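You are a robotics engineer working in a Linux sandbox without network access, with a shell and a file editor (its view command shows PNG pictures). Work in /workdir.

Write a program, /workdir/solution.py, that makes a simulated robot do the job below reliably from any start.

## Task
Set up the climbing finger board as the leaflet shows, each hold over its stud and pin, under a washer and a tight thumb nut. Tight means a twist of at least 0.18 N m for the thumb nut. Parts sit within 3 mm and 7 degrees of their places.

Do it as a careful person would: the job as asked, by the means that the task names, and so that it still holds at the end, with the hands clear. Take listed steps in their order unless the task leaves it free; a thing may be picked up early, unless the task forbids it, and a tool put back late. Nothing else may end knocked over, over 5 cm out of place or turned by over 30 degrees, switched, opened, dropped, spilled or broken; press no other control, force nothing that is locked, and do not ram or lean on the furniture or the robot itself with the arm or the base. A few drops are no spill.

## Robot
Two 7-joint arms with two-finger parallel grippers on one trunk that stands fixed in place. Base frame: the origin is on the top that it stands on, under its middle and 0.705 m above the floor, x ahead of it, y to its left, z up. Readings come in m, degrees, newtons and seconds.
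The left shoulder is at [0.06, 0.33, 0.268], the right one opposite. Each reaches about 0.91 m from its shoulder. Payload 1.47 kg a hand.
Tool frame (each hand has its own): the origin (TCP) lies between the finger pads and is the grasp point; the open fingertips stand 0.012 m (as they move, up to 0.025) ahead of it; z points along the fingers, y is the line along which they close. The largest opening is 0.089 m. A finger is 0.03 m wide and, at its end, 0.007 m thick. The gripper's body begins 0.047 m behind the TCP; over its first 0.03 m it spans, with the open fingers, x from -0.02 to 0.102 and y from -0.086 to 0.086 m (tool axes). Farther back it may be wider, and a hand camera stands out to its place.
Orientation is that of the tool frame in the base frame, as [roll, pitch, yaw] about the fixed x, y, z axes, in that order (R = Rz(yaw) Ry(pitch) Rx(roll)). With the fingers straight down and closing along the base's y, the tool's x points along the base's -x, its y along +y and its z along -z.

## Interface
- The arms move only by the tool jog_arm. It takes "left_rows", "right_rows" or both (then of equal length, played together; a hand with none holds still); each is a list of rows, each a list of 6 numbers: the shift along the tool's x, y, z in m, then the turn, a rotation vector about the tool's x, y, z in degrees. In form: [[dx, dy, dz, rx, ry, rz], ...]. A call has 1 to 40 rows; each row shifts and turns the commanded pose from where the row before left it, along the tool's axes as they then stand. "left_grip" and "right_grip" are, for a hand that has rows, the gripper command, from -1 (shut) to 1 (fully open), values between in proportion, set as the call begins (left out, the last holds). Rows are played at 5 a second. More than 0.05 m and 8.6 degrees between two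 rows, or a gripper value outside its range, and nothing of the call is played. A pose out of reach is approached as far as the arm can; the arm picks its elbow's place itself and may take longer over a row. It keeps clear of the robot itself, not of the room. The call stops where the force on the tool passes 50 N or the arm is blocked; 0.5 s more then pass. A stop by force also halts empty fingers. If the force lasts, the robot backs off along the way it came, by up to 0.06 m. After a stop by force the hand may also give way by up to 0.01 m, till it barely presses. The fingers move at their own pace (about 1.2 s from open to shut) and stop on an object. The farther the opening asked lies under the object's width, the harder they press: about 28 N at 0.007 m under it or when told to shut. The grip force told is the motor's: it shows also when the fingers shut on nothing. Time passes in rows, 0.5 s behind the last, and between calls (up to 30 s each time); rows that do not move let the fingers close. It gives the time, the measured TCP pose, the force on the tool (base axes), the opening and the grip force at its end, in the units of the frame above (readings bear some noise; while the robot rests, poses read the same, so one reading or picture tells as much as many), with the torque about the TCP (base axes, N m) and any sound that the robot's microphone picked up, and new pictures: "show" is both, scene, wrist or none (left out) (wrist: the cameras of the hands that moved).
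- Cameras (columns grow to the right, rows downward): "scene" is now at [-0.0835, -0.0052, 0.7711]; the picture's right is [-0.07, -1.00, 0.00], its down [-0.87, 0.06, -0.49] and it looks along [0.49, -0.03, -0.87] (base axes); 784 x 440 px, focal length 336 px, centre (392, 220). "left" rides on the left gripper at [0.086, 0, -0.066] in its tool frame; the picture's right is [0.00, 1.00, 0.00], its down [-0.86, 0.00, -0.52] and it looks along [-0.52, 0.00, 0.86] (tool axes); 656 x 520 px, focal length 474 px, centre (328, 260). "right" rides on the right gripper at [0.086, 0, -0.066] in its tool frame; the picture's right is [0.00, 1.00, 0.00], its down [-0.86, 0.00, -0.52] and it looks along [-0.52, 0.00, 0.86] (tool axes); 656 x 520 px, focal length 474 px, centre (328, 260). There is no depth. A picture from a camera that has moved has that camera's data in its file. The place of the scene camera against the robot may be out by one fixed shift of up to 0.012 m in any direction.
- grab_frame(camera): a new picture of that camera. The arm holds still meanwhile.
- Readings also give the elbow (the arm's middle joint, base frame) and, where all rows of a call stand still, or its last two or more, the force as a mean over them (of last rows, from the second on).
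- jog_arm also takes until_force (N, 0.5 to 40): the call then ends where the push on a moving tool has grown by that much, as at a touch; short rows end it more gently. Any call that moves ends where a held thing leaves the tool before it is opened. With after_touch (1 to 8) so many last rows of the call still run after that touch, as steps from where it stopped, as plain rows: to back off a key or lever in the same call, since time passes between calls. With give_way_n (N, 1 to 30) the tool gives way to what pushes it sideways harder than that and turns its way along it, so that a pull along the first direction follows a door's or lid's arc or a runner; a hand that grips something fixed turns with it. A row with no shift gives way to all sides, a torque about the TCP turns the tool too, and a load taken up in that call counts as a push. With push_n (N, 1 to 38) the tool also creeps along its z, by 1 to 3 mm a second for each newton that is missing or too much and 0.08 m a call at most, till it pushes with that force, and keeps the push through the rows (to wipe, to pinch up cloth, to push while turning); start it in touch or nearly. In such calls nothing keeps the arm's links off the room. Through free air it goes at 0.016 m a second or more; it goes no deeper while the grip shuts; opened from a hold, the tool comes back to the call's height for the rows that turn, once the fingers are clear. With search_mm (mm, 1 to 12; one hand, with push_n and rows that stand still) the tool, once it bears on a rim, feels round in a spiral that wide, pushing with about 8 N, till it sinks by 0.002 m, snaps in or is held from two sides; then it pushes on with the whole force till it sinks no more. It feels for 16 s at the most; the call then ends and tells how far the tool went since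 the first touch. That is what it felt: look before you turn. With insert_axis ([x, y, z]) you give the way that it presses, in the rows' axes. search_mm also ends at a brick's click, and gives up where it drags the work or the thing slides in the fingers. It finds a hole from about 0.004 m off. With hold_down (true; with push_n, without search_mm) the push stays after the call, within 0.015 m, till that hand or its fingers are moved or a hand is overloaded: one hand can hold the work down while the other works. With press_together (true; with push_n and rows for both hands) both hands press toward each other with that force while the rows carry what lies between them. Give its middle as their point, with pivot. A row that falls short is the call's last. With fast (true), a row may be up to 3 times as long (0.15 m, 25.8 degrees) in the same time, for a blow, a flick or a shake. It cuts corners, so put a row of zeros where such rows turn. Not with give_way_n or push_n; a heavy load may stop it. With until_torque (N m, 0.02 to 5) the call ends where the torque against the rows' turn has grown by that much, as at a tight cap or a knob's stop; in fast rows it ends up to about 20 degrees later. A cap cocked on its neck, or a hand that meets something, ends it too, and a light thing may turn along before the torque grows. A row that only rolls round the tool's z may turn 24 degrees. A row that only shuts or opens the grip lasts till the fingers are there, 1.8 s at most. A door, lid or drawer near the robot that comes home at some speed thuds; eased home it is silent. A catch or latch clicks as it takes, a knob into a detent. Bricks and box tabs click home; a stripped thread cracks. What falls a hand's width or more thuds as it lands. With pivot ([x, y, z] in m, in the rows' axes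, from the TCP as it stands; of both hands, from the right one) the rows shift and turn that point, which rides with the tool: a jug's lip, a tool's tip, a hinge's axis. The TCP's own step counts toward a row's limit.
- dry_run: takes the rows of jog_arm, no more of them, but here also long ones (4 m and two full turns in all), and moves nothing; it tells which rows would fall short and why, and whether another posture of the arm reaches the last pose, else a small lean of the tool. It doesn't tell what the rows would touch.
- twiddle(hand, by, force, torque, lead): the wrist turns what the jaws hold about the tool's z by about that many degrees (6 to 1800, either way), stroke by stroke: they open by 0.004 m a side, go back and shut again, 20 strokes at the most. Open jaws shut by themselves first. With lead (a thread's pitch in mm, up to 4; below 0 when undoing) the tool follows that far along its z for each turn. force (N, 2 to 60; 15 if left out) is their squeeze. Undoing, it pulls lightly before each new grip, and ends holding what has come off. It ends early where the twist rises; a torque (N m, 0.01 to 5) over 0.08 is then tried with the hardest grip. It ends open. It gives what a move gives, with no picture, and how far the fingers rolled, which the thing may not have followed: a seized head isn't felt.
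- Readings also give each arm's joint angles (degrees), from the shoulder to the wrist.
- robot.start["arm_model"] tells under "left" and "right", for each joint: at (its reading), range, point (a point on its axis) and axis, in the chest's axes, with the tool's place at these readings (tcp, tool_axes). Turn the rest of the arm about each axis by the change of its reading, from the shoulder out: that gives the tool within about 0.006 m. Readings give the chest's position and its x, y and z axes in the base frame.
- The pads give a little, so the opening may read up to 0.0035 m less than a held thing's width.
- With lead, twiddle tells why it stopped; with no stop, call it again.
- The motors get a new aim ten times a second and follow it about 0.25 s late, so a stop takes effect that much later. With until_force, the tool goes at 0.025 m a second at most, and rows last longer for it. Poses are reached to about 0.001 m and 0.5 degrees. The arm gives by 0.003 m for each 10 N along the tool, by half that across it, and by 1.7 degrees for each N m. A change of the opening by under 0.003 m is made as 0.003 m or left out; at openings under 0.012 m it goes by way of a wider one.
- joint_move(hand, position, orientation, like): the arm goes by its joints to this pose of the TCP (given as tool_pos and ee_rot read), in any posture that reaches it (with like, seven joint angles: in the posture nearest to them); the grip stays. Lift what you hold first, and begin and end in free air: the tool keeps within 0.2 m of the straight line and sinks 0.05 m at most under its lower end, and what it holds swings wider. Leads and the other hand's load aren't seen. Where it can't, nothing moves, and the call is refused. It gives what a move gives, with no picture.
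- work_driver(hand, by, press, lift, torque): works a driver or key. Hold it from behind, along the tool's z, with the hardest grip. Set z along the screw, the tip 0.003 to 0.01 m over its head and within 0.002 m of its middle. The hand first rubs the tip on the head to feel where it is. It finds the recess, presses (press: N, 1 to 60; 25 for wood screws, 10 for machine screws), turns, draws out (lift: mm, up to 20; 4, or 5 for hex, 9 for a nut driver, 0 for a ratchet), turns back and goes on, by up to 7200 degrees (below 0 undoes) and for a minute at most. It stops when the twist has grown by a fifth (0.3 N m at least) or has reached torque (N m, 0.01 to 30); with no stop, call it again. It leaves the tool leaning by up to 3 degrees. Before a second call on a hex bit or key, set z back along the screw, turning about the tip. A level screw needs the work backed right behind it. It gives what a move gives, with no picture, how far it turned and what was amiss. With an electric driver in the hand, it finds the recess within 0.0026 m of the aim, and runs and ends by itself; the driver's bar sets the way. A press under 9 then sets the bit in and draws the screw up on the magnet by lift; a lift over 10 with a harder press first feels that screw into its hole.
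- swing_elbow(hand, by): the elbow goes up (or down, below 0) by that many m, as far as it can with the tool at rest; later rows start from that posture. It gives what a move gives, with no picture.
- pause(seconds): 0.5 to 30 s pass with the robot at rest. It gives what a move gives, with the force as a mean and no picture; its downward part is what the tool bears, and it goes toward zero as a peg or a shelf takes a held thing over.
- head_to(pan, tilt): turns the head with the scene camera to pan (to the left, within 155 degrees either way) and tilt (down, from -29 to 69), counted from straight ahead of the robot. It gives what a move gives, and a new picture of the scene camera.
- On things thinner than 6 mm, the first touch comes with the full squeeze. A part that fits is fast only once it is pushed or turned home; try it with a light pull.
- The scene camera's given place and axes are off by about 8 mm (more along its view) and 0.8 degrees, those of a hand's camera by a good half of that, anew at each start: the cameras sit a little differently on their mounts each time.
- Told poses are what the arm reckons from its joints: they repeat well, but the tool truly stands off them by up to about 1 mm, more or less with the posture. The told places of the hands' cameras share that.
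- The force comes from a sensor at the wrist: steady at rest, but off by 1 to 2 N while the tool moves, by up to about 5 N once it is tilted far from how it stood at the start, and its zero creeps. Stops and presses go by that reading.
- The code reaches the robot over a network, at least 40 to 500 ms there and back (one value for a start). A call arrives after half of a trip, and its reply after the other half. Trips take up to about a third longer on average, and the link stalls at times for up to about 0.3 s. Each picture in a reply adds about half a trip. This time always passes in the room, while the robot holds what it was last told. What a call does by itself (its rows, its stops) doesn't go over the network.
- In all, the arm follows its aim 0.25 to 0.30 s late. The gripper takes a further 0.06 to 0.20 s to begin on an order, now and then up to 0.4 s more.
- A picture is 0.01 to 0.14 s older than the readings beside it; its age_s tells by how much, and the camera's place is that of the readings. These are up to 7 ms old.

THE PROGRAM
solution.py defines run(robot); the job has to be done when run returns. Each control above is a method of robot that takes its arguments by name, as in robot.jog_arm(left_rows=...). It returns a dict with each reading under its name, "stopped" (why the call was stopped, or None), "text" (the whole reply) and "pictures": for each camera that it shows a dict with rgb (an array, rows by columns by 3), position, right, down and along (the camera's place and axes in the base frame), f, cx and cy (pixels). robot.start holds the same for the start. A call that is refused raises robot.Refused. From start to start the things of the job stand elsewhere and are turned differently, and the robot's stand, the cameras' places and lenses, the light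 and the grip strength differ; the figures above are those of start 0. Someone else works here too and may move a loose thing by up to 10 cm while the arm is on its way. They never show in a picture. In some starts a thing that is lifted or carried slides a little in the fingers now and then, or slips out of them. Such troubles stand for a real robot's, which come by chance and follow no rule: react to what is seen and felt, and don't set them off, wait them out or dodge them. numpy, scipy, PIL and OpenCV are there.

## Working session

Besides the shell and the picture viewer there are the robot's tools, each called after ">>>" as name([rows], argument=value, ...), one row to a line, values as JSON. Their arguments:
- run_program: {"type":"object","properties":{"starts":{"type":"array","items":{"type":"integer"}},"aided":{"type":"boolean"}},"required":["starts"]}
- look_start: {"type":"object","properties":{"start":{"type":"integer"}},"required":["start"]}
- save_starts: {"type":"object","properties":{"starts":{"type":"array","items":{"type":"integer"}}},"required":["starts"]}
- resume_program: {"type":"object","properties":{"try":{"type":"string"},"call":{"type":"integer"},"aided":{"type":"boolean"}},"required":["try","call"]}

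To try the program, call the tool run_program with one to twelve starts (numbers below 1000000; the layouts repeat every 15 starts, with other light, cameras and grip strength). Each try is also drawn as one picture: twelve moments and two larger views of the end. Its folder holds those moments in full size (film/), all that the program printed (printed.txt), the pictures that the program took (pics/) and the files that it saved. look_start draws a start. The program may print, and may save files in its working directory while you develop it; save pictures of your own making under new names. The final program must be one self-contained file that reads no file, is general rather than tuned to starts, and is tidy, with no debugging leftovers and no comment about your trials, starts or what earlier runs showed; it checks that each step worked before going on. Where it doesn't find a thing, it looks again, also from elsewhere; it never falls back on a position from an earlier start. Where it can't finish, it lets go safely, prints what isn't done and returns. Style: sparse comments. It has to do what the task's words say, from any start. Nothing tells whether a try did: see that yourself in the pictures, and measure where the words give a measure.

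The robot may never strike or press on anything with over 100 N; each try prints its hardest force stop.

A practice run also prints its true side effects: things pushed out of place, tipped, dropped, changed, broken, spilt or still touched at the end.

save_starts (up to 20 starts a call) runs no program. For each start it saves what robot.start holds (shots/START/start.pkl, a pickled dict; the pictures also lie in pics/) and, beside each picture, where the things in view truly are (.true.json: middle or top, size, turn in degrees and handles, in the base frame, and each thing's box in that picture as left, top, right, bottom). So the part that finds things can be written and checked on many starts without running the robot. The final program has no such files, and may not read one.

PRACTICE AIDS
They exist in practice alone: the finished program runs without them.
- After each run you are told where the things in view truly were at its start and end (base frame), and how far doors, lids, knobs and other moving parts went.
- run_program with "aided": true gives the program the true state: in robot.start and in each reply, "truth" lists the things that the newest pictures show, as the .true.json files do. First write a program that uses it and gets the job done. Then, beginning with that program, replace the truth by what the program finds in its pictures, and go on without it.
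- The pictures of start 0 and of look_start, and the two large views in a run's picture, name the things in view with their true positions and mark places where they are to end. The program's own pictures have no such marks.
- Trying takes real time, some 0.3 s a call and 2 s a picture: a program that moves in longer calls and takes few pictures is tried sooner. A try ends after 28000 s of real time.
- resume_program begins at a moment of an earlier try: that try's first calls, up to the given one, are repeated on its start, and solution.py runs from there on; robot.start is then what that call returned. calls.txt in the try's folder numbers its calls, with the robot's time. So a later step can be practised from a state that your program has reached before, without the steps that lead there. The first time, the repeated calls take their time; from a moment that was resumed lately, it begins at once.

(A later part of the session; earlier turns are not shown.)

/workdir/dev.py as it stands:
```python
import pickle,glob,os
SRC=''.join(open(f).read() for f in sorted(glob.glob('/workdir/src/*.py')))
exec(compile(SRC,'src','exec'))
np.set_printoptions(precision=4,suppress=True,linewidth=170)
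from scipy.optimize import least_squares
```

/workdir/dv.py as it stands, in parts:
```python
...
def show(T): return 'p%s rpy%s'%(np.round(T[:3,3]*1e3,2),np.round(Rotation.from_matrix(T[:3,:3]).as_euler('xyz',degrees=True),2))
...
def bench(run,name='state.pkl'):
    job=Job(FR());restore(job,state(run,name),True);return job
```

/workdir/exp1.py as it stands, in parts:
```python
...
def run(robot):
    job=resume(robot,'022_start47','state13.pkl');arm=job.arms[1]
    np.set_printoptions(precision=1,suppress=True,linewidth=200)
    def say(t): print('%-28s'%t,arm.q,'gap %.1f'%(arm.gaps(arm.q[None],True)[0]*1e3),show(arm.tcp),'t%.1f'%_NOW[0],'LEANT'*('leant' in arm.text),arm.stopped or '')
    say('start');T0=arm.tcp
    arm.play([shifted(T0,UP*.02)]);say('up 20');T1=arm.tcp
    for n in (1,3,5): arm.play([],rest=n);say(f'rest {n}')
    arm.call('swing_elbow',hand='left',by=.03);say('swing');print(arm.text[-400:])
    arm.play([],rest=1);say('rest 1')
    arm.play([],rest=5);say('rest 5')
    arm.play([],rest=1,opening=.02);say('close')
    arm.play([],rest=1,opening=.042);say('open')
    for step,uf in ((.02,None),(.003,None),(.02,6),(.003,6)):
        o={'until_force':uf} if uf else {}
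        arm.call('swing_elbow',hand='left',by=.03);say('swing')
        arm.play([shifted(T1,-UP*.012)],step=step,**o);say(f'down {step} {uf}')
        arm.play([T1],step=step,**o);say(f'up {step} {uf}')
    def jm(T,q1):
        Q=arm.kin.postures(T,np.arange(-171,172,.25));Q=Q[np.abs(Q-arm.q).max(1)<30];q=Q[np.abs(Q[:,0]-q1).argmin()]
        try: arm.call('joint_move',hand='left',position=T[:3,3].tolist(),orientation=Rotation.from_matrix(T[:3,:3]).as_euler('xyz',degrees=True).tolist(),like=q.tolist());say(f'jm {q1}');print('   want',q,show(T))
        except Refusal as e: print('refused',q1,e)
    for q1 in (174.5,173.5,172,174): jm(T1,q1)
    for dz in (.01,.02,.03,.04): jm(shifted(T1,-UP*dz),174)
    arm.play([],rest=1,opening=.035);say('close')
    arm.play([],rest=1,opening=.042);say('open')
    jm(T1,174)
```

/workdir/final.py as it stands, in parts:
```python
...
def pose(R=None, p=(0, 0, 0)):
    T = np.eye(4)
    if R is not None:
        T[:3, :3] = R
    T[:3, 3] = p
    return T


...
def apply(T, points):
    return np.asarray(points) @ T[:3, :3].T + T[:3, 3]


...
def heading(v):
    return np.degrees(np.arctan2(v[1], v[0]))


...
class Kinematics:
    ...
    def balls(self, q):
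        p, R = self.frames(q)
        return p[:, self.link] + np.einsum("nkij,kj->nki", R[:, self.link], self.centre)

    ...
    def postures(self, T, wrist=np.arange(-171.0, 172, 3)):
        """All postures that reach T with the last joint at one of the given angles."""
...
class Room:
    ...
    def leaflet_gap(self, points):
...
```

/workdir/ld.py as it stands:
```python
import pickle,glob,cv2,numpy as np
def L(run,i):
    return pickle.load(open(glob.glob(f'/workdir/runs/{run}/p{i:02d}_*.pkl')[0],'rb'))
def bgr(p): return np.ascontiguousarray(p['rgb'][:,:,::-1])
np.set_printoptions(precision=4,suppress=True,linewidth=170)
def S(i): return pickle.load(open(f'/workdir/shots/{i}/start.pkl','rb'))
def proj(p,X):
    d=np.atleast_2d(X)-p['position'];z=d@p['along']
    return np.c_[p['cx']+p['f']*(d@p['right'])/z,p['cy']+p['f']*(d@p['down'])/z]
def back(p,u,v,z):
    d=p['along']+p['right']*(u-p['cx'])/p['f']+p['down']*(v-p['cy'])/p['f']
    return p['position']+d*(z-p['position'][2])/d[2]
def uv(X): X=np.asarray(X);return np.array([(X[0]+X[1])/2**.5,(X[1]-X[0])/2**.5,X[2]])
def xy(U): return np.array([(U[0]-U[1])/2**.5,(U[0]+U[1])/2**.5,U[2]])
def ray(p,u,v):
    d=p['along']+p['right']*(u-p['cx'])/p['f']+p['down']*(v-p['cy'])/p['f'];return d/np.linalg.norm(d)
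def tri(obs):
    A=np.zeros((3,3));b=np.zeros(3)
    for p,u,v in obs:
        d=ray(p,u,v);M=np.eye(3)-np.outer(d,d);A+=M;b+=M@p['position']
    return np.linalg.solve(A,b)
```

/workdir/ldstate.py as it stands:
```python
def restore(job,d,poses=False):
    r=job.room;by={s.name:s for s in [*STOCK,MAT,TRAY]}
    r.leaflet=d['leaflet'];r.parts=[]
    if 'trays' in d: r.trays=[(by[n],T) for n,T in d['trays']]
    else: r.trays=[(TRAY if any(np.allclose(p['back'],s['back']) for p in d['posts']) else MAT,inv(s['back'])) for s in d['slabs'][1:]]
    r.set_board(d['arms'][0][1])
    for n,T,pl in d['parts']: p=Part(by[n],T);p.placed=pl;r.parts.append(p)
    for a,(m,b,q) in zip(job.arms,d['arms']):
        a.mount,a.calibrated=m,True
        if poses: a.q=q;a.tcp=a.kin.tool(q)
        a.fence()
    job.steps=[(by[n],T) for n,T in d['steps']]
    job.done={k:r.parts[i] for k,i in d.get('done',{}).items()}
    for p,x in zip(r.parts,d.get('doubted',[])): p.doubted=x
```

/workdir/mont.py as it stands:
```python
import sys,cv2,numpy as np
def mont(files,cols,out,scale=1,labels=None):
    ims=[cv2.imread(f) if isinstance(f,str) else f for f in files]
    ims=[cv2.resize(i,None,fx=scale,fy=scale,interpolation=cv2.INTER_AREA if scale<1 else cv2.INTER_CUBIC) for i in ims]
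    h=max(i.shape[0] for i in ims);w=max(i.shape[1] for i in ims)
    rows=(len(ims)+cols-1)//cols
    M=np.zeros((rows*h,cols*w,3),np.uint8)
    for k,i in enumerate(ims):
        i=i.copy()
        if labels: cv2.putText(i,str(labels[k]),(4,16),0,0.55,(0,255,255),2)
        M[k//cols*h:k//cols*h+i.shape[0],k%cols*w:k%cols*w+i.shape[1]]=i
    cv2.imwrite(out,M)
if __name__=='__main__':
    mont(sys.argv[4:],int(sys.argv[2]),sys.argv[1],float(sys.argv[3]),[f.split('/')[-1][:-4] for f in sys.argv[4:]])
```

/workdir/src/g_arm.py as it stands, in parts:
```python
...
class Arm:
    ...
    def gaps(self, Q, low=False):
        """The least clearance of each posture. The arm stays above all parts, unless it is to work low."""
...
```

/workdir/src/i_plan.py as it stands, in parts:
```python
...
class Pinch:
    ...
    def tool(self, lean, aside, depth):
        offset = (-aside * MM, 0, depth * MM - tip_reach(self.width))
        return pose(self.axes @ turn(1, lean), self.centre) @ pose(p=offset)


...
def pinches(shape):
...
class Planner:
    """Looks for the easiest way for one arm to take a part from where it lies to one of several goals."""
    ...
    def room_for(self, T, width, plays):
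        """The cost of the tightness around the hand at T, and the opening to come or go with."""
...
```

```bash
cd /workdir; cat dv.py | head -80; cat t.py; ls runs/024_start65 | head -50; cat runs/024_start65/printed.txt | cut -c1-400
```

```text
exec(open('/workdir/dev.py').read())
from ld import L,S,uv,xy
from mont import mont
import time,sys
class FA:
    def __init__(s): s.mount=MOUNT.copy();s.opening=.089;s.calibrated=False;s.room=Room();s.tcp=np.eye(4)
def load(run,ids,arm):
    out=[]
    for i in ids:
        p=L(run,i);arm.opening=p.get('opening',.089);out.append(View(p,arm))
    return out
def show(T): return 'p%s rpy%s'%(np.round(T[:3,3]*1e3,2),np.round(Rotation.from_matrix(T[:3,:3]).as_euler('xyz',degrees=True),2))
def overlay(view,items,zoom=1,box=None,gamma=1):
    im=np.ascontiguousarray(view.rgb[:,:,::-1]);o=np.zeros(2)
    if gamma!=1: im=(255*(im/255.)**gamma).astype(np.uint8)
    if box is not None:
        c=view.project(box[0]) if len(box[0])==3 else np.array(box[0]);o=np.round(c-np.array(box[1:])/2)
        im=cv2.warpAffine(im,np.array([[1,0,-o[0]],[0,1,-o[1]]]),tuple(box[1:]))
    im=cv2.resize(im,None,fx=zoom,fy=zoom,interpolation=cv2.INTER_CUBIC)
    for shape,T in items:
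        for P,N,k in shape.edges(apply(inv(T),view.eye),(5 if zoom>2 else 4)/view.scale(apply(T,shape.middle))):
            if not len(P): continue
            px=view.project(apply(T,P))
            for p,ok in zip(px,view.shows(px)):
                q=(p-o+.5)*zoom-.5
                if np.abs(q).max()<5000: cv2.circle(im,tuple(np.round(q*8).astype(int)),8 if zoom>1.5 else 4,(255,255,0) if ok else (255,0,255),-1,cv2.LINE_AA,3)
    return im
B0=flat_pose(.416,.093,0,45)
def calib(run,ids):
    arm=FA();V=load(run,ids,arm)
    f=fit(BOARD,B0,V,(5,5,1,.1,.1,2),reaches=(20,14,10,6,4,2.5,2,2),calibrate=True);arm.calibrated=True
    for v in V: v.covered=None
    return arm,f,V
def grid(im,low,step,every=20):
    im=np.ascontiguousarray(np.nan_to_num(im)[::-1,:,::-1].astype(np.uint8));h,w=im.shape[:2]
    for g in range(-600,700,every):
        x=int(round((g*MM-low[0])/step));y=h-1-int(round((g*MM-low[1])/step))
        cv2.line(im,(x,0),(x,8),(0,0,255));cv2.putText(im,str(g),(x,18),0,.33,(255,0,0));cv2.line(im,(0,y),(8,y),(0,0,255));cv2.putText(im,str(g),(9,y),0,.33,(255,0,0))
    return im
def mosaic(V,plane,low,high,step):
    st=[]
    for v in V:
        im,ok=v.flattened(plane,low,high,step);im[~ok]=np.nan;st.append(im)
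    import warnings;warnings.simplefilter('ignore')
    return grid(np.nanmedian(st,0),low,step)
def rp(run,i,arms=None):
    p=pickle.load(open(glob.glob(f'/workdir/runs/{run}*/p{i:03d}.pkl')[0],'rb'));p['rgb']=cv2.imdecode(p['rgb'],1)
    a=FA() if arms is None else arms[p['hand']]
    if arms is None: a.mount=p['mount'];a.calibrated=p.get('calibrated',p['board'] is not None);a.room.board=p['board']
    a.opening=p['opening'];a.tcp=p['tcp'];a.load=None;v=View(p,a);v.p=p;return v
def state(run,name='state.pkl'): return pickle.load(open(glob.glob(f'/workdir/runs/{run}*/{name}')[0],'rb'))
BY={s.name:s for s in STOCK}
def pics(run,ids,out='v/a.png',cols=5,scale=.5,items=None):
    ims=[]
    for i in ids:
        v=rp(run,i);ims.append(overlay(v,items) if items else v.rgb[:,:,::-1].copy())
    mont(ims,cols,out,scale,list(ids))
class FR:
    class Refused(Exception): pass
    def __init__(s,i=4): s.start=S(i)
exec(open('/workdir/ldstate.py').read())
def note(*a): pass
def bench(run,name='state.pkl'):
    job=Job(FR());restore(job,state(run,name),True);return job
from dv import *
import time,sys
import dv
dv.note=lambda *a:None
RUNS={i:'013_start%d'%i for i in (0,5,8,9,10,11,12,13,14)};RUNS.update({i:'012_start%d'%i for i in (1,2,3,4,6,7)})
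def park(a):
    q=a.best_posture(pose(hand_down(0),a.kin.shoulder+(0.36,0.18*np.sign(a.kin.shoulder[1]),0.1)))[0]
    if q is not None: a.q=q;a.tcp=a.kin.tool(q)
Arm.park=park
def flatten(job,p,T):
    if p.shape.reversible and T[2,2]<0: T=T@p.shape.half_turn(0)
    if angle_between(T[:3,2],UP)<(20 if p.shape is WASHER else 9 if p.shape.reversible else 4):
        T=pose(swing(T[:3,2],UP)@T[:3,:3],apply(T,p.shape.middle))@pose(p=-p.shape.middle)
    p.move(job.room.settled(p.shape,T))
def play(job,steps):
    out=[]
    for shape,target in steps:
        if not job.loose(shape): continue
        for n in range(5):
            t=time.time()
            try: plan=job.choose(shape,target)
            except Lost as e: out.append(f'!!NONE {shape.name} {[p.middle.round(3) for p in job.loose(shape)]}');job.room.parts.remove(job.loose(shape)[0]);break
            part,arm=plan.part,plan.arm;T=part.pose@plan.tool;G=plan.goal@plan.tool;sh=part.shape
            out.append(('' if plan.mounts else 'ASIDE%s '%(plan.goal[:3,3]*100).round())+f'{sh.name.split()[-1][0] if sh.round else sh.name[:3]}{arm.hand[0].upper()} {plan.cost:.1f}'+(f' s{angle_between(T[:3,2],-UP):.0f}/{angle_between(G[:3,2],-UP):.0f}' if min(-T[2,2],-G[2,2])<.99 else '')+(f' {time.time()-t:.0f}s' if time.time()-t>2 else ''))
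            for k,X in enumerate((T,G)):
                if k: arm.load,arm.grip=part,inv(plan.tool)
                q=arm.best_posture(arm.raised(X,arm.load,arm.grip),[X])[0];t=time.time()
                try: w=arm.route(q);out[-1]+=f' w{len(w)}'*(len(w)>3)+f' rt{time.time()-t:.0f}'*(time.time()-t>2)
                except Trouble: out[-1]+=f' !!NOWAY{k}'
                arm.q=q;arm.tcp=arm.kin.tool(q)
            arm.load=None
            if shape is NUT and plan.mounts:
                r=job.arms[0];r.other.park();part.move(shifted(job.room.board@target,UP*NUT_START))
                c=min(r.best_posture(r.raised(part.pose@p.tool(0,0,6.5)),[part.pose@p.tool(0,0,6.5)@pose(turn(2,x)) for x in (0,60,120,180,210)])[1] for p in pinches(NUT)[:12]);out[-1]+=f' screw{c:.1f}'
            if plan.mounts: part.move(job.room.board@target);part.placed=True;break
            T=plan.goal
            if angle_between(T[:3,2],UP)<50: T=pose(swing(T[:3,2],UP)@T[:3,:3],apply(T,sh.middle))@pose(p=-sh.middle);T[2,3]=apply(plan.goal,sh.points)[:,2].min()-.0005
            part.move(T)
    return out
if __name__=='__main__':
  for s in map(int,sys.argv[1:]):
    job=bench(RUNS[s]);t0=time.time()
    for p in job.room.parts: flatten(job,p,p.pose)
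    print(s,' | '.join(play(job,job.steps)),round(time.time()-t0),flush=True)
calls.txt
film
film.png
log.txt
p000.pkl
p001.pkl
p002.pkl
p003.pkl
p004.pkl
p005.pkl
p006.pkl
p007.pkl
p008.pkl
p009.pkl
p010.pkl
p011.pkl
p012.pkl
p013.pkl
p014.pkl
p015.pkl
p016.pkl
p017.pkl
p018.pkl
p019.pkl
p020.pkl
p021.pkl
p022.pkl
p023.pkl
p024.pkl
p025.pkl
p026.pkl
p027.pkl
p028.pkl
p029.pkl
p030.pkl
p031.pkl
p032.pkl
p033.pkl
p034.pkl
p035.pkl
p036.pkl
p037.pkl
p038.pkl
p039.pkl
p040.pkl
p041.pkl
p042.pkl
p043.pkl
p044.pkl
p045.pkl
Stopped: no grasp reaches the thumb nut. Not done: thumb nut, peg, peg, peg.
```

```bash
cd /workdir; cat src/h_survey.py
```

```text
# ---------------------------------------------------------------- getting to know the bench

STOCK = {**{shape: 1 for shape in [*RUNGS.values(), *HOLDS.values()]}, WASHER: 4, NUT: 4, PEG: 3}
PLAN_MIDDLE, PLAN_SCALE = (0.134, 0.0443), 0.314    # the panel "from above" on the leaflet's face
LEAFLET_FACE = pose(turn(0, 59.8), (0, 0, 0.0055))
PEG_SEAT = 6 * MM
NUT_START = 7.5 * MM    # a nut rests this far over its seat until it is turned


def around(slant, first=0, count=8):
    return [(first + 360 * k / count, slant) for k in range(count)]


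def paper_share(views, leaflet):
    """How white the worse of the two side margins of a leaflet in that place would be."""
    shares = []
    for side in (-1, 1):
        strip = [(side * x, y, 0) for x in (0.19, 0.2) for y in np.arange(0.01, 0.25, 0.01)]
        margin = apply(leaflet @ LEAFLET_FACE, strip)
        seen = [view.sample(view.likeness("white"), view.project(margin))[view.shows(view.project(margin))]
                for view in views]
        shares.append(np.concatenate(seen + [np.zeros(8)]).mean())
    return min(shares)


def read_plan(view, leaflet):
    """The steps as (shape, pose on the board) that the leaflet's last panel shows, or None."""
    face = leaflet @ LEAFLET_FACE @ flat_pose(*PLAN_MIDDLE, 0)
    shifts = np.array([(x, y, 0) for x in range(-6, 7) for y in range(-6, 7)]) * MM

    def sampled(image, points):
        drawn = np.array(points) * MM * PLAN_SCALE
        return view.sample(image, view.project(apply(face, drawn + shifts[:, None]))).mean(1)

    rings = [circle(18, 12, (x, y, 0)) for x, y, _ in STUDS]
    coloured = np.max([view.likeness(colour) for colour in HOLDS], 0)
    pegs = np.array([sampled(view.likeness("purple"), circle(6, 4, (x, y, 0))) for x, y in PEG_HOLES])
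    k = (sum(sampled(coloured, ring) for ring in rings) + np.sort(pegs, 0)[-3:].sum(0)).argmax()
    pegs, paper = pegs[:, k], sampled(view.smooth, [(x, y, 0) for x in (-185, 185) for y in (-50, 50)])[k]
    tints = np.float32([[sampled(view.smooth, ring)[k] / paper for ring in rings]])
    off_hue = np.abs(wrapped(cv2.cvtColor(tints, cv2.COLOR_RGB2HSV)[0, :, :1] - [COLOURS[c][0] for c in HOLDS]))
    colours = [list(HOLDS)[i] for i in off_hue.argmin(1)]
    if len(set(colours)) < 4 or off_hue.min(1).max() > 30 or np.sort(pegs)[-3] < np.sort(pegs)[-4] + 0.2:
        return None
    light = [sampled(view.smooth.mean(2), [(x, y, 0) for x in (-12, 0, 12)])[k] for y in DOWEL_ROWS]
    on_board = lambda x, y, z, yaw=0: flat_pose(x * MM, y * MM, z, yaw)
    washer_level = BOARD_TOP + HOLDS["red"].height
    return ([(shape, on_board(0, DOWEL_ROWS[i], BOARD_TOP)) for shape, i in zip(RUNGS.values(), np.argsort(light))]
            + [(HOLDS[colour], on_board(x, y, BOARD_TOP, yaw)) for colour, (x, y, yaw) in zip(colours, STUDS)]
            + [(WASHER, on_board(x, y, washer_level)) for x, y, _ in STUDS]
            + [(NUT, on_board(x, y, washer_level + WASHER.height)) for x, y, _ in STUDS]
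            + [(PEG, on_board(*PEG_HOLES[i], PEG_SEAT)) for i in sorted(np.argsort(pegs)[-3:])])


class Bench:
    """Keeps track of the board, the leaflet and the parts."""

    def __init__(self, robot):
        self.room = Room()
        self.arms = [Arm(robot, hand, self.room) for hand in ("right", "left")]
        self.arms[0].other, self.arms[1].other = self.arms[::-1]
        self.steps = None
        self.board_doubted = False

    def nearest_arm(self, point):
        return min(self.arms, key=lambda arm: np.linalg.norm(arm.kin.shoulder[:2] - point[:2]))

    def seek_board(self):
        for arm in self.arms:
            side = np.sign(arm.kin.shoulder[1])
            for x, y in ((0.42, 0.03), (0.42, 0.25), (0.62, 0.1), (0.25, 0.1), (0.45, -0.18), (0.62, 0.35)):
                view = arm.observe(np.array([x, y * side, 0]), 0.5, [(0, 0), (90 * side, 15), (180, 15)])
                board = find_board(view) if view else None
                if board is not None:
                    return arm, flat_pose(*board[:2, 3], 0, heading(board[:, 0]))
            arm.park()
        raise Trouble("the finger board was not found")

    def seek_leaflet(self, arm, board):
        """Looks across the board to each of its sides; returns the pictures and the leaflet's pose."""
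        for side in (90, 0, 180, -90):
            way, views = heading(board[:, 0]) + side, []
            target = board[:3, 3] + turn(2, way) @ (0.2, 0, 0.1)
            for slant, aside in ((35, 0), (25, -35), (25, 35)):
                views += filter(None, [arm.observe(target, 0.5, [(way + 180 + aside, slant)])])
                fits = find_panels(LEAFLET, views, 6) if len(views) > 1 else []
                fits = [f for f in fits if apply(inv(f.pose), views[0].eye)[1] < 0 and paper_share(views, f.pose) > 0.5]
                found = max(fits, key=lambda f: f.score * f.seen, default=None)
                if found and found.score > 0.5:
                    return views, found.pose
        raise Trouble("the leaflet was not found")

    def calibrate(self, arm):
        """Finds the camera's true mount, and with it the board's place, from pictures of the peg holes."""
        board = self.room.board
        target, yaw = apply(board, (0, -0.04, BOARD_TOP)), heading(board[:, 0])
        views = []
        for reach, bearing, slant, roll in ((0.26, 0, 0, -90), (0.22, -90, 35, -90), (0.22, 0, 35, 0),
                                            (0.24, 90, 20, 90), (0.22, 180, 35, 180), (0.24, -90, 20, 135),
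                                            (0.24, 45, 25, -135), (0.24, 135, 25, -45), (0.3, 0, 0, 45)):
            stations = [(yaw + bearing + more, slant) for more in (0, 20, -20)]
            views += filter(None, [arm.observe(target, reach, stations, [yaw + roll + more for more in (0, 20, -20)])])
            if len(views) >= 6:
                arm.mount = MOUNT
                starts = [T for T in map(find_board, views[:3]) if T is not None]
                start = flat_pose(*np.mean(starts, 0)[:2, 3], 0, heading(starts[0][:, 0])) if starts else board
                found = fit(BOARD, start, views, (8, 8, 0.35, 0.03, 0.03, 2), reaches=(22, 16, 10, 6, 4, 2.5, 2, 2),
                            calibrate=True)
                if found.holes > 0.8:
                    arm.calibrated = True
                    return self.room.set_board(found.pose)
        raise Trouble(f"the {arm.hand} camera could not be calibrated")

    def read_leaflet(self, arm):
        leaflet = self.room.leaflet
        target = apply(leaflet @ LEAFLET_FACE, (*PLAN_MIDDLE, 0))
        facing = heading(-leaflet[:, 1])
        for reach, aside, slant in ((0.26, 0, 45), (0.22, -25, 40), (0.3, 25, 40), (0.2, 0, 35)):
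            view = arm.observe(target, reach, [(facing + aside + more, slant) for more in (0, -15, 15)])
            self.steps = view and read_plan(view, fit(LEAFLET, leaflet, [view], (3, 3, 1, 0.3, 0.3, 0.5)).pose)
            if self.steps:
                return
        raise Trouble("the leaflet could not be read")

    def survey(self):
        """Finds the board, the leaflet and the parts; returns the steps that the leaflet shows."""
        self.room.trays = []
        for arm in self.arms:
            arm.must_jog(shifted(arm.tcp, UP * max(0.36 - arm.tcp[2, 3], 0)), opening=FULL_OPENING)
        self.arms[1].park()
        first, board = self.seek_board()
        self.room.set_board(board)
        views, self.room.leaflet = self.seek_leaflet(first, board)
        for arm in (first, first.other):
            arm.other.park()
            self.calibrate(arm)
            if arm is first:
                self.room.leaflet = fit(LEAFLET, self.room.leaflet, views, (8, 8, 0.3, 0.01, 0.01, 2)).pose
                self.read_leaflet(arm)
                for each in self.arms:
                    each.fence()
            self.survey_side(arm)
        for shape, count in STOCK.items():
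            self.hunt(shape, count, 6)
        return self.steps

    def survey_side(self, arm):
        """Looks over the bench at the end of the board that is nearer to this arm."""
        board = self.room.board
        side = np.sign((arm.kin.shoulder - arm.other.kin.shoulder) @ board[:3, 0])
        yaw, views = heading(board[:, 0]), []
        for x, y, bearing in ((0.17, -0.1, -90), (0.17, 0.1, -45), (0.36, 0.1, 90), (0.36, -0.13, 180),
                              (0.24, -0.15, 135), (0.32, -0.02, 0)):
            target = apply(board, (side * x, y, 0))
            stations = [(yaw + 90 - side * (90 - bearing) + more, 15) for more in (0, 40, -40)]
            view = arm.observe(target, 0.38, stations) or arm.observe(target, 0.38, around(30))
            views += filter(None, [view])
        if len(views) < 2:
            raise Trouble(f"the {arm.hand} camera cannot look over the bench")
        for found in find_panels(MAT, views)[:1]:
            tray = max((fit(TRAY, found.pose @ flat_pose(0, 0, 0, turned), views, (3, 3, 0.1, 0.02, 0.02, 1),
                            reaches=(3, 2)) for turned in (0, 180)), key=lambda f: f.holes)
            if found.score > 0.4:
                self.room.add_tray(*((TRAY, tray.pose) if tray.holes > 0.4 else (MAT, found.pose)))
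        self.refresh(views)

    def follow_board(self, views, reaches=(16, 10, 6, 4, 2.5, 2), start=None):
        """Updates the place of the board, which lies loose and creeps as it is worked on."""
        start = self.room.board if start is None else start
        start = flat_pose(*start[:2, 3], 0, heading(start[:, 0]))
        found = fit(Assembly(self.room), start, views, (4, 4, 0.7, 0.05, 0.05, 1.5), reaches=reaches)
        note('board', show(found.pose), 'sc %.2f seen %.2f' % (found.score, found.seen))  #D
        self.board_doubted = found.score < 0.45
        if not self.board_doubted:
            self.room.set_board(found.pose)

    def survey_board(self):
        """Pictures of the whole board, whose place is updated from them."""
        middle = apply(self.room.board, UP * BOARD_TOP)
        arm = self.nearest_arm(middle)
        self.take_turn(arm)
        views = self.views_of(arm, middle, 0.34)
        if not views:
            raise Trouble("the finger board cannot be looked over")
        for start in [self.room.board] + [T for T in map(find_board, views) if T is not None]:
            self.follow_board(views, (30, 20, 12, 8, 5, 3, 2), start)
            if not self.board_doubted:
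                return views
        raise Lost("the finger board is no longer where it was")

    def refresh(self, views):
        """Updates the parts from new pictures. One that is not where it was stays on the list until it turns up."""
        for shape in STOCK:
            parts = [part for part in self.room.parts if part.shape is shape and part is not views[0].arm.load]
            for part in parts:
                showing = [view for view in views if view.sees(part.middle, 25)]
                if showing and not part.placed:
                    found = refit(shape, part.pose, showing, (3, 3, 2, 4, 4, 6), (8, 5, 3, 2))
                    part.doubted = not found.convincing
                    if found.convincing and len(showing) > 1:
                        part.move(self.room.settled(shape, found.pose))
            sure = [part for part in parts if not part.doubted]
            if len(sure) < STOCK[shape]:
                for found in find_parts(shape, views, [part.pose for part in sure]):
                    new = Part(shape, self.room.settled(shape, found.pose))
                    if not self.room.bears(new):
                        continue
                    doubted = sorted((np.linalg.norm(p.middle - new.middle), k) for k, p in enumerate(self.room.parts)
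                                     if p.shape is shape and p.doubted)
                    crowded = sum(p.shape is shape for p in self.room.parts) >= STOCK[shape]
                    if doubted and (crowded or doubted[0][0] < 0.11):
                        self.room.parts[doubted[0][1]].move(new.pose)
                        self.room.parts[doubted[0][1]].doubted = False
                    elif not crowded:
                        self.room.parts.append(new)

    def views_of(self, arm, point, reach):
        """Pictures of one place from three sides."""
        first = heading(arm.kin.shoulder - point)
        views = [arm.observe(point, reach, [(first + bearing + more, slant) for more in (0, 30, -30)])
                 for bearing, slant in ((0, 8), (-70, 25), (70, 25))]
        return list(filter(None, views))

    def look_around(self, point, reach=0.3):
        arm = self.nearest_arm(point)
        self.take_turn(arm)
        views = self.views_of(arm, point, reach)
        if len(views) > 1:
            if self.room.on_board(point):
                self.follow_board(views)
            self.refresh(views)
        note('look_around', point, len(views), [(p.shape.name, p.middle * 1e3) for p in self.room.parts if p.doubted], len(self.room.parts))  #D

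    def find_doubted(self):
        """Looks again for each part that was moved, let go or missed since the last time."""
        if self.board_doubted:
            self.survey_board()
        for part in self.room.parts:
            for reach in (0.27, 0.42):
                if part.doubted and part.sought is not part.pose:
                    self.look_around(part.middle, reach)
            part.sought = part.pose if part.doubted else None

    def loose(self, shape):
        return [part for part in self.room.parts if part.shape is shape and not part.placed and not part.doubted]

    def hunt(self, shape, wanted=1, looks=None):
        """Looks for missing parts where they were last seen, and then all over the bench."""
        board = self.room.board
        lost = [part.middle * (1, 1, 0) for part in self.room.parts if part.shape is shape and part.doubted]
        home = apply(board, (-0.3 if shape in [*HOLDS.values(), *RUNGS.values()] else 0.3, 0, 0))
        places = [apply(board, (x, y, 0)) for x in np.arange(-0.48, 0.5, 0.16) for y in (-0.17, 0.03, 0.2)]
        places = [p for p in places if self.room.clearance(p) > 0.03]
        places.sort(key=lambda p: min(np.linalg.norm(p - q) for q in lost + [home]))
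        for point in (lost + places)[:looks]:
            if len(self.loose(shape)) < wanted:
                self.look_around(point)

    def take_turn(self, arm):
        arm.other.park()
        arm.rise()
        if not arm.load and arm.opening < FULL_OPENING - 4 * MM:
            arm.set_opening(FULL_OPENING)
```

```bash
cd /workdir; cat > u1.py <<'EOF'
from dv import *
import dv
dv.note=lambda *a:None
np.set_printoptions(precision=1,suppress=True,linewidth=200)
def rep(job,q):
    arm=job.arms[1];kin=arm.kin;B=kin.balls(np.array([q],float))[0];g=job.room.leaflet_gap(B)-kin.radius
    out=[]
    for l in range(1,6):
        m=kin.link==l;k=np.where(m)[0][g[m].argmin()]
        out.append('L%d %.1f c%s'%(l,g[k]*1e3,np.round(kin.centre[k]*1e3)))
    k=g.argmin()
    print(q,' | '.join(out),' leaf-frame',apply(inv(job.room.leaflet),B[k])*1e3,'z',kin.tool(q)[2,3]*1e3)
j=bench('024_start64','state13.pkl');print(show(j.room.leaflet),j.arms[1].kin.limits)
for q in ([175.2,-67.8,-125.8,58.9,-83,70.5,2.5],[175.3,-70.1,-123.3,58.1,-86.3,72.6,3.4],[175.4,-72.5,-120.4,57.4,-90.3,74.9,4.3],[173,-71.5,-116.1,59.8,-92.8,78,4.3]): rep(j,q)
j=bench('024_start65','state13.pkl');print(show(j.room.leaflet),j.arms[1].kin.limits)
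for q in ([174.1,-65.2,-169.3,72.1,-24.4,-6.3,8.7],[172.6,-61.5,-168.7,72.1,-37.1,-4.4,20.2]): rep(j,q)
EOF
python u1.py; grep -n "^\[52[23] " runs/024_start65/log.txt | cut -c1-900; grep -n "^\[54[123] " runs/024_start64/log.txt | cut -c1-900; sed -n '520,526p' runs/024_start65/calls.txt | cut -c1-600
```

```text
p[307.6 200.1  -0.3] rpy[-0.  0. 45.] [[ -21.  175.]
 [-116.  118.]
 [-175.  175.]
 [  -3.  181.]
 [-175.  175.]
 [ -95.  178.]
 [-175.  175.]]
[175.2, -67.8, -125.8, 58.9, -83, 70.5, 2.5] L1 14.8 c[  0.   0. 133.] | L2 28.0 c[  0.   0. -90.] | L3 29.9 c[ 0. 85.  0.] | L4 250.0 c[   0.    0. -150.] | L5 350.1 c[  0. -15.   0.]  leaf-frame [ 11.1 187.1 318.6] z 93.92664327547598
[175.3, -70.1, -123.3, 58.1, -86.3, 72.6, 3.4] L1 9.9 c[  0.   0. 133.] | L2 20.5 c[  0.   0. -90.] | L3 27.2 c[ 0. 85.  0.] | L4 247.6 c[   0.    0. -150.] | L5 348.7 c[  0. -15.   0.]  leaf-frame [ 12.5 185.7 313.6] z 83.24947199527277
[175.4, -72.5, -120.4, 57.4, -90.3, 74.9, 4.3] L1 4.3 c[  0.   0. 167.] | L2 12.7 c[  0.   0. -90.] | L3 24.4 c[ 0. 85.  0.] | L4 245.1 c[   0.    0. -150.] | L5 347.6 c[  0. -15.   0.]  leaf-frame [ 37.9 163.8 318.3] z 73.97543561202255
[173, -71.5, -116.1, 59.8, -92.8, 78, 4.3] L1 8.7 c[  0.   0. 167.] | L2 15.6 c[  0.   0. -90.] | L3 23.7 c[ 0. 85.  0.] | L4 246.4 c[   0.    0. -150.] | L5 353.5 c[  0. -15.   0.]  leaf-frame [ 41.4 169.5 321.1] z 95.92008104721278
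p[306.1 201.9   0.4] rpy[ 0.  -0.  44.8] [[ -15.  175.]
 [-116.  118.]
 [-175.  175.]
 [  -3.  181.]
 [-175.  175.]
 [ -95.  178.]
 [-175.  175.]]
[174.1, -65.2, -169.3, 72.1, -24.4, -6.3, 8.7] L1 19.4 c[  0.   0. 133.] | L2 35.6 c[  0.   0. -90.] | L3 18.3 c[ 0. 85.  0.] | L4 143.7 c[   0.    0. -150.] | L5 183.2 c[  0. -15.   0.]  leaf-frame [190.9 137.1 329.2] z 49.12894708341013
[172.6, -61.5, -168.7, 72.1, -37.1, -4.4, 20.2] L1 28.4 c[  0.   0. 133.] | L2 47.6 c[  0.   0. -90.] | L3 35.4 c[ 0. 85.  0.] | L4 153.8 c[   0.    0. -150.] | L5 199.9 c[  0. -15.   0.]  leaf-frame [  8.6 193.1 331.1] z 89.9661514329157
363:[522 p108 t1342 c78] track thumb nut p[878.6 268.9 0.1] r[5.2 -1.8 -25.6] sc 0.88 h 0.91 seen 1.00 last 0.84 moved 0.6 turn 5.5
364:[523 p108 t1345 c78]    left jog_arm {'until_force': 6} | stopped in row 1 (left hand): the arm was blocked (forearm on something outside); the commanded pose | left joints allow a turn about the tool's z of: [220.0, -180.0] the left forearm leant on something, up to 51 N hardest press of base, trunk or arm so far: 50 N stops so far: 1 ~ F [ 0.6 -1.2  1.2] z80.2
365:[523 p108 t1345 c78] TROUBLE the left arm fell short: stopped in row 1 (left hand): the arm was blocked (forearm on something outside); the commanded pose is now the measured one
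364:[541 p109 t1318 c80] hemmed [ 175.3  -70.1 -123.3   58.1  -86.3   72.6    3.4] gap 20.1 z 82.9
365:[542 p109 t1319 c80]    left jog_arm {'until_force': 6, 'left_grip': -0.24943820224719104} | None | left joints allow a turn about the tool's z of: [180.0, -170.0] the left upper arm leant on something, up to 28 N F [0.4 0.9 0.8] z74.4
366:[542 p109 t1319 c80] hemmed [ 175.4  -72.5 -120.4   57.4  -90.3   74.9    4.3] gap 12.7 z 74.4
367:[543 p109 t1322 c80]    left jog_arm {'until_force': 6, 'left_grip': -0.24943820224719104} | stopped in row 1 (left hand): the arm was blocked (upper arm on something outside); the commanded po | left joints allow a turn about the tool's z of: [180.0, -170.0] the left upper arm leant on something, up to 68 N hardest press of base, trunk or arm so far: 67 N stops so far: 1 ~ F [0.6 0.6 0.5] z85.3
368:[543 p109 t1322 c80] TROUBLE the left arm fell short: stopped in row 1 (left hand): the arm was blocked (upper arm on something outside); the commanded pose is now the measured one
520 1341.3 s jog_arm
521 1342.4 s jog_arm
522 1342.5 s grab_frame
523 1345.1 s jog_arm
524 1346.6 s swing_elbow
525 1347.7 s jog_arm
526 1348.7 s jog_arm
```

View /workdir/runs/024_start65/film.png

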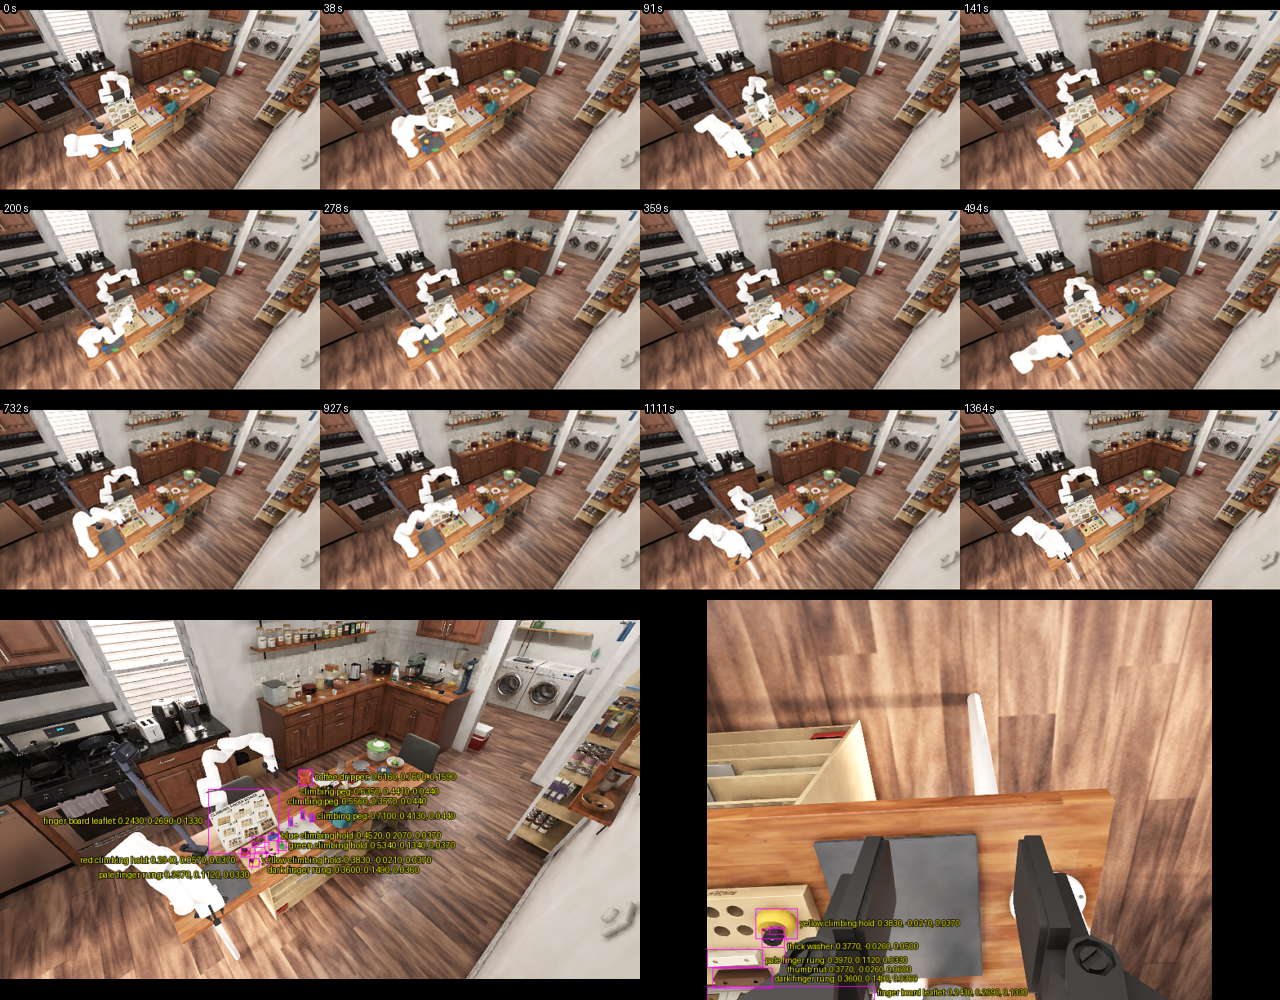

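```bash
cd /workdir; cat > u2.py <<'EOF'
from dv import *
import dv
dv.note=lambda *a:None
np.set_printoptions(precision=1,suppress=True,linewidth=200)
j=bench('024_start65','state13.pkl');arm=j.arms[1];kin=arm.kin
print([(p.shape.name,(p.middle*1e3).round()) for p in j.room.parts if not p.placed])
nut=[p for p in j.room.parts if p.shape is NUT and not p.placed][0]
pl=Planner(j.room,arm,nut)
for q1max in (172,175):
 rows=[]
 for pinch in pinches(NUT)[:12]:
  for lean in range(-68,69,4):
    tool=pinch.tool(lean,0,pinch.depths[-1]);T=nut.pose@tool
    Q=kin.postures(T,FINE_WRIST)
    if not len(Q): continue
    Q=Q[Q[:,0]<=q1max]
    if not len(Q): continue
    B=kin.balls(Q);g=(j.room.leaflet_gap(B)-kin.radius).min(1);k=g.argmax()
    rows.append((g[k]*1e3,round(heading(T[:,0])),lean,Q[k],pl.room_for(T,pinch.width,(14,9,5))[0],arm.gaps(Q[k][None],True)[0]*1e3))
 rows.sort(key=lambda r:-r[0]);print(q1max)
 for r in rows[:26]: print('%.1f'%r[0],r[1],r[2],r[3],'%.1f %.1f'%r[4:])
EOF
python u2.py
```

```text
[('thumb nut', array([878., 267.,   8.])), ('peg', array([556., 357.,  43.])), ('peg', array([710., 412.,  43.])), ('peg', array([635., 440.,  43.]))]
172
5.7 169 -44 [ 171.8  -66.6 -165.3   69.9  -28.4    1.8 -170.2] inf 5.7
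5.7 -11 44 [ 171.8  -66.6 -165.3   69.9  -28.4    1.8    9.8] inf 5.7
4.5 169 -48 [ 172.   -67.4 -167.9   70.7  -36.5   -4.7 -161.2] inf 4.5
4.5 -11 48 [ 172.   -67.4 -167.9   70.7  -36.5   -4.7   18.8] inf 4.5
4.5 -11 40 [ 171.9  -66.6 -163.7   67.2  -25.1    8.8    6. ] inf 4.5
-0.1 169 -68 [ 171.9  -67.3 -162.1   63.7  164.2   16.1   -4.5] inf -0.1
-0.6 169 -40 [ 170.6  -67.1 -161.8   66.8  -29.8    9.5 -171. ] inf -0.6
-1.1 -11 36 [ 171.9  -67.5 -161.9   63.1  -24.6   16.5    4.5] inf -1.1
-5.7 169 -52 [ 171.8  -70.4 -172.6   62.8  -71.5   -8.9 -124.5] inf -5.7
-5.7 -11 52 [ 171.8  -70.4 -172.6   62.8  -71.5   -8.9   55.5] inf -5.7
-6.7 -41 52 [ 172.   -69.3 -166.6   58.3   59.9   27.6  -96.8] inf -6.7
-6.7 139 -52 [ 172.   -69.3 -166.6   58.3   59.9   27.6   83.2] inf -6.7
-7.9 -11 68 [ 170.   -68.  -159.2   63.3  165.1   15.5  171.8] inf -7.9
-8.1 19 56 [ 171.7  -68.4 -153.4   65.3 -113.8   33.7  107.3] inf -8.1
-8.1 -161 -56 [ 171.7  -68.4 -153.4   65.3 -113.8   33.7  -72.8] inf -8.1
-8.4 -161 -60 [ 171.7  -68.5 -152.9   66.9 -122.4   36.2  -65.2] inf -8.4
-8.4 19 60 [ 171.7  -68.5 -152.9   66.9 -122.4   36.2  114.8] inf -8.4
-8.6 -41 56 [ 171.1  -69.5 -165.9   59.1   68.8   28.2 -105.8] inf -8.6
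-8.6 139 -56 [ 171.1  -69.5 -165.9   59.1   68.8   28.2   74.2] inf -8.6
-9.8 169 -64 [ 171.9  -69.1 -160.4   57.9  165.2    7.8   -6.8] inf -9.8
-10.5 19 68 [ 171.8  -69.2 -152.    69.9 -136.5   43.3  126.8] inf -10.5
-10.5 -161 -68 [ 171.8  -69.2 -152.    69.9 -136.5   43.3  -53.2] inf -10.5
-10.7 139 -48 [ 171.4  -69.7 -164.7   57.3   47.3   27.    93.8] inf -10.7
-10.7 -41 48 [ 171.4  -69.7 -164.7   57.3   47.3   27.   -86.2] inf -10.7
-11.0 169 -56 [ 172.   -69.4 -161.    76.1    1.3  -18.7  157.5] inf -11.0
-11.0 -11 56 [ 172.   -69.4 -161.    76.1    1.3  -18.7  -22.5] inf -11.0
175
15.9 -11 44 [ 174.8  -65.7 -168.2   71.2  -13.9    0.6   -1.5] inf 15.9
15.5 -11 40 [ 175.   -65.7 -167.6   68.1  -14.     7.8   -1.5] inf 15.5
14.1 -11 48 [ 175.   -66.2 -168.7   73.6  -11.5   -6.3   -3.7] inf 14.1
11.1 169 -68 [ 174.8  -66.4 -166.5   64.2  163.1   16.9    0.8] inf 11.1
10.4 -11 36 [ 174.8  -66.5 -166.3   63.7  -15.5   15.4   -0.8] inf 10.4
9.9 169 -52 [ 175.   -67.8 -173.    72.6  -30.4  -12.5 -163.5] inf 9.9
9.9 -11 52 [ 175.   -67.8 -173.    72.6  -30.4  -12.5   16.5] inf 9.9
9.7 169 -48 [ 173.5  -66.7 -168.8   72.3  -25.3   -5.7 -171. ] inf 9.7
6.5 169 -44 [ 172.   -66.5 -165.6   70.   -27.4    1.7 -171. ] inf 6.5
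2.7 169 -64 [ 174.8  -68.1 -164.8   58.7  161.9    8.8    0.8] inf 2.7
2.6 -41 52 [ 174.6  -69.  -171.7   57.8   65.5   29.8  -98.3] inf 2.6
2.6 139 -52 [ 174.6  -69.  -171.7   57.8   65.5   29.8   81.8] inf 2.6
2.1 -11 56 [ 174.9  -68.9 -170.2   75.2  -15.3  -18.9    0. ] inf 2.1
1.9 -161 -60 [ 174.1  -67.5 -157.3   66.4 -119.9   34.2  -63.8] inf 1.9
1.9 19 60 [ 174.1  -67.5 -157.3   66.4 -119.9   34.2  116.2] inf 1.9
1.9 -161 -68 [ 174.7  -68.  -156.9   69.4 -134.1   41.3  -51. ] inf 1.9
1.9 19 68 [ 174.7  -68.  -156.9   69.4 -134.1   41.3  129. ] inf 1.9
1.2 -161 -64 [ 174.2  -67.7 -156.7   68.  -127.8   37.6  -57. ] inf 1.2
1.2 19 64 [ 174.2  -67.7 -156.7   68.  -127.8   37.6  123. ] inf 1.2
0.4 -11 32 [ 174.5  -68.4 -164.1   57.9  -17.9   23.8    0. ] inf 0.4
0.1 -41 60 [ 173.5  -69.3 -172.1   59.3   83.1   32.8 -114.8] inf 0.1
0.1 139 -60 [ 173.5  -69.3 -172.1   59.3   83.1   32.8   65.2] inf 0.1
-0.6 169 -40 [ 170.6  -67.1 -161.8   66.8  -29.8    9.5 -171. ] inf -0.6
-0.9 -41 48 [ 174.2  -69.3 -170.    56.7   53.9   29.1  -88.5] inf -0.9
-0.9 139 -48 [ 174.2  -69.3 -170.    56.7   53.9   29.1   91.5] inf -0.9
-1.4 -161 -56 [ 173.3  -67.8 -156.4   65.  -112.    32.2  -72. ] inf -1.4
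```

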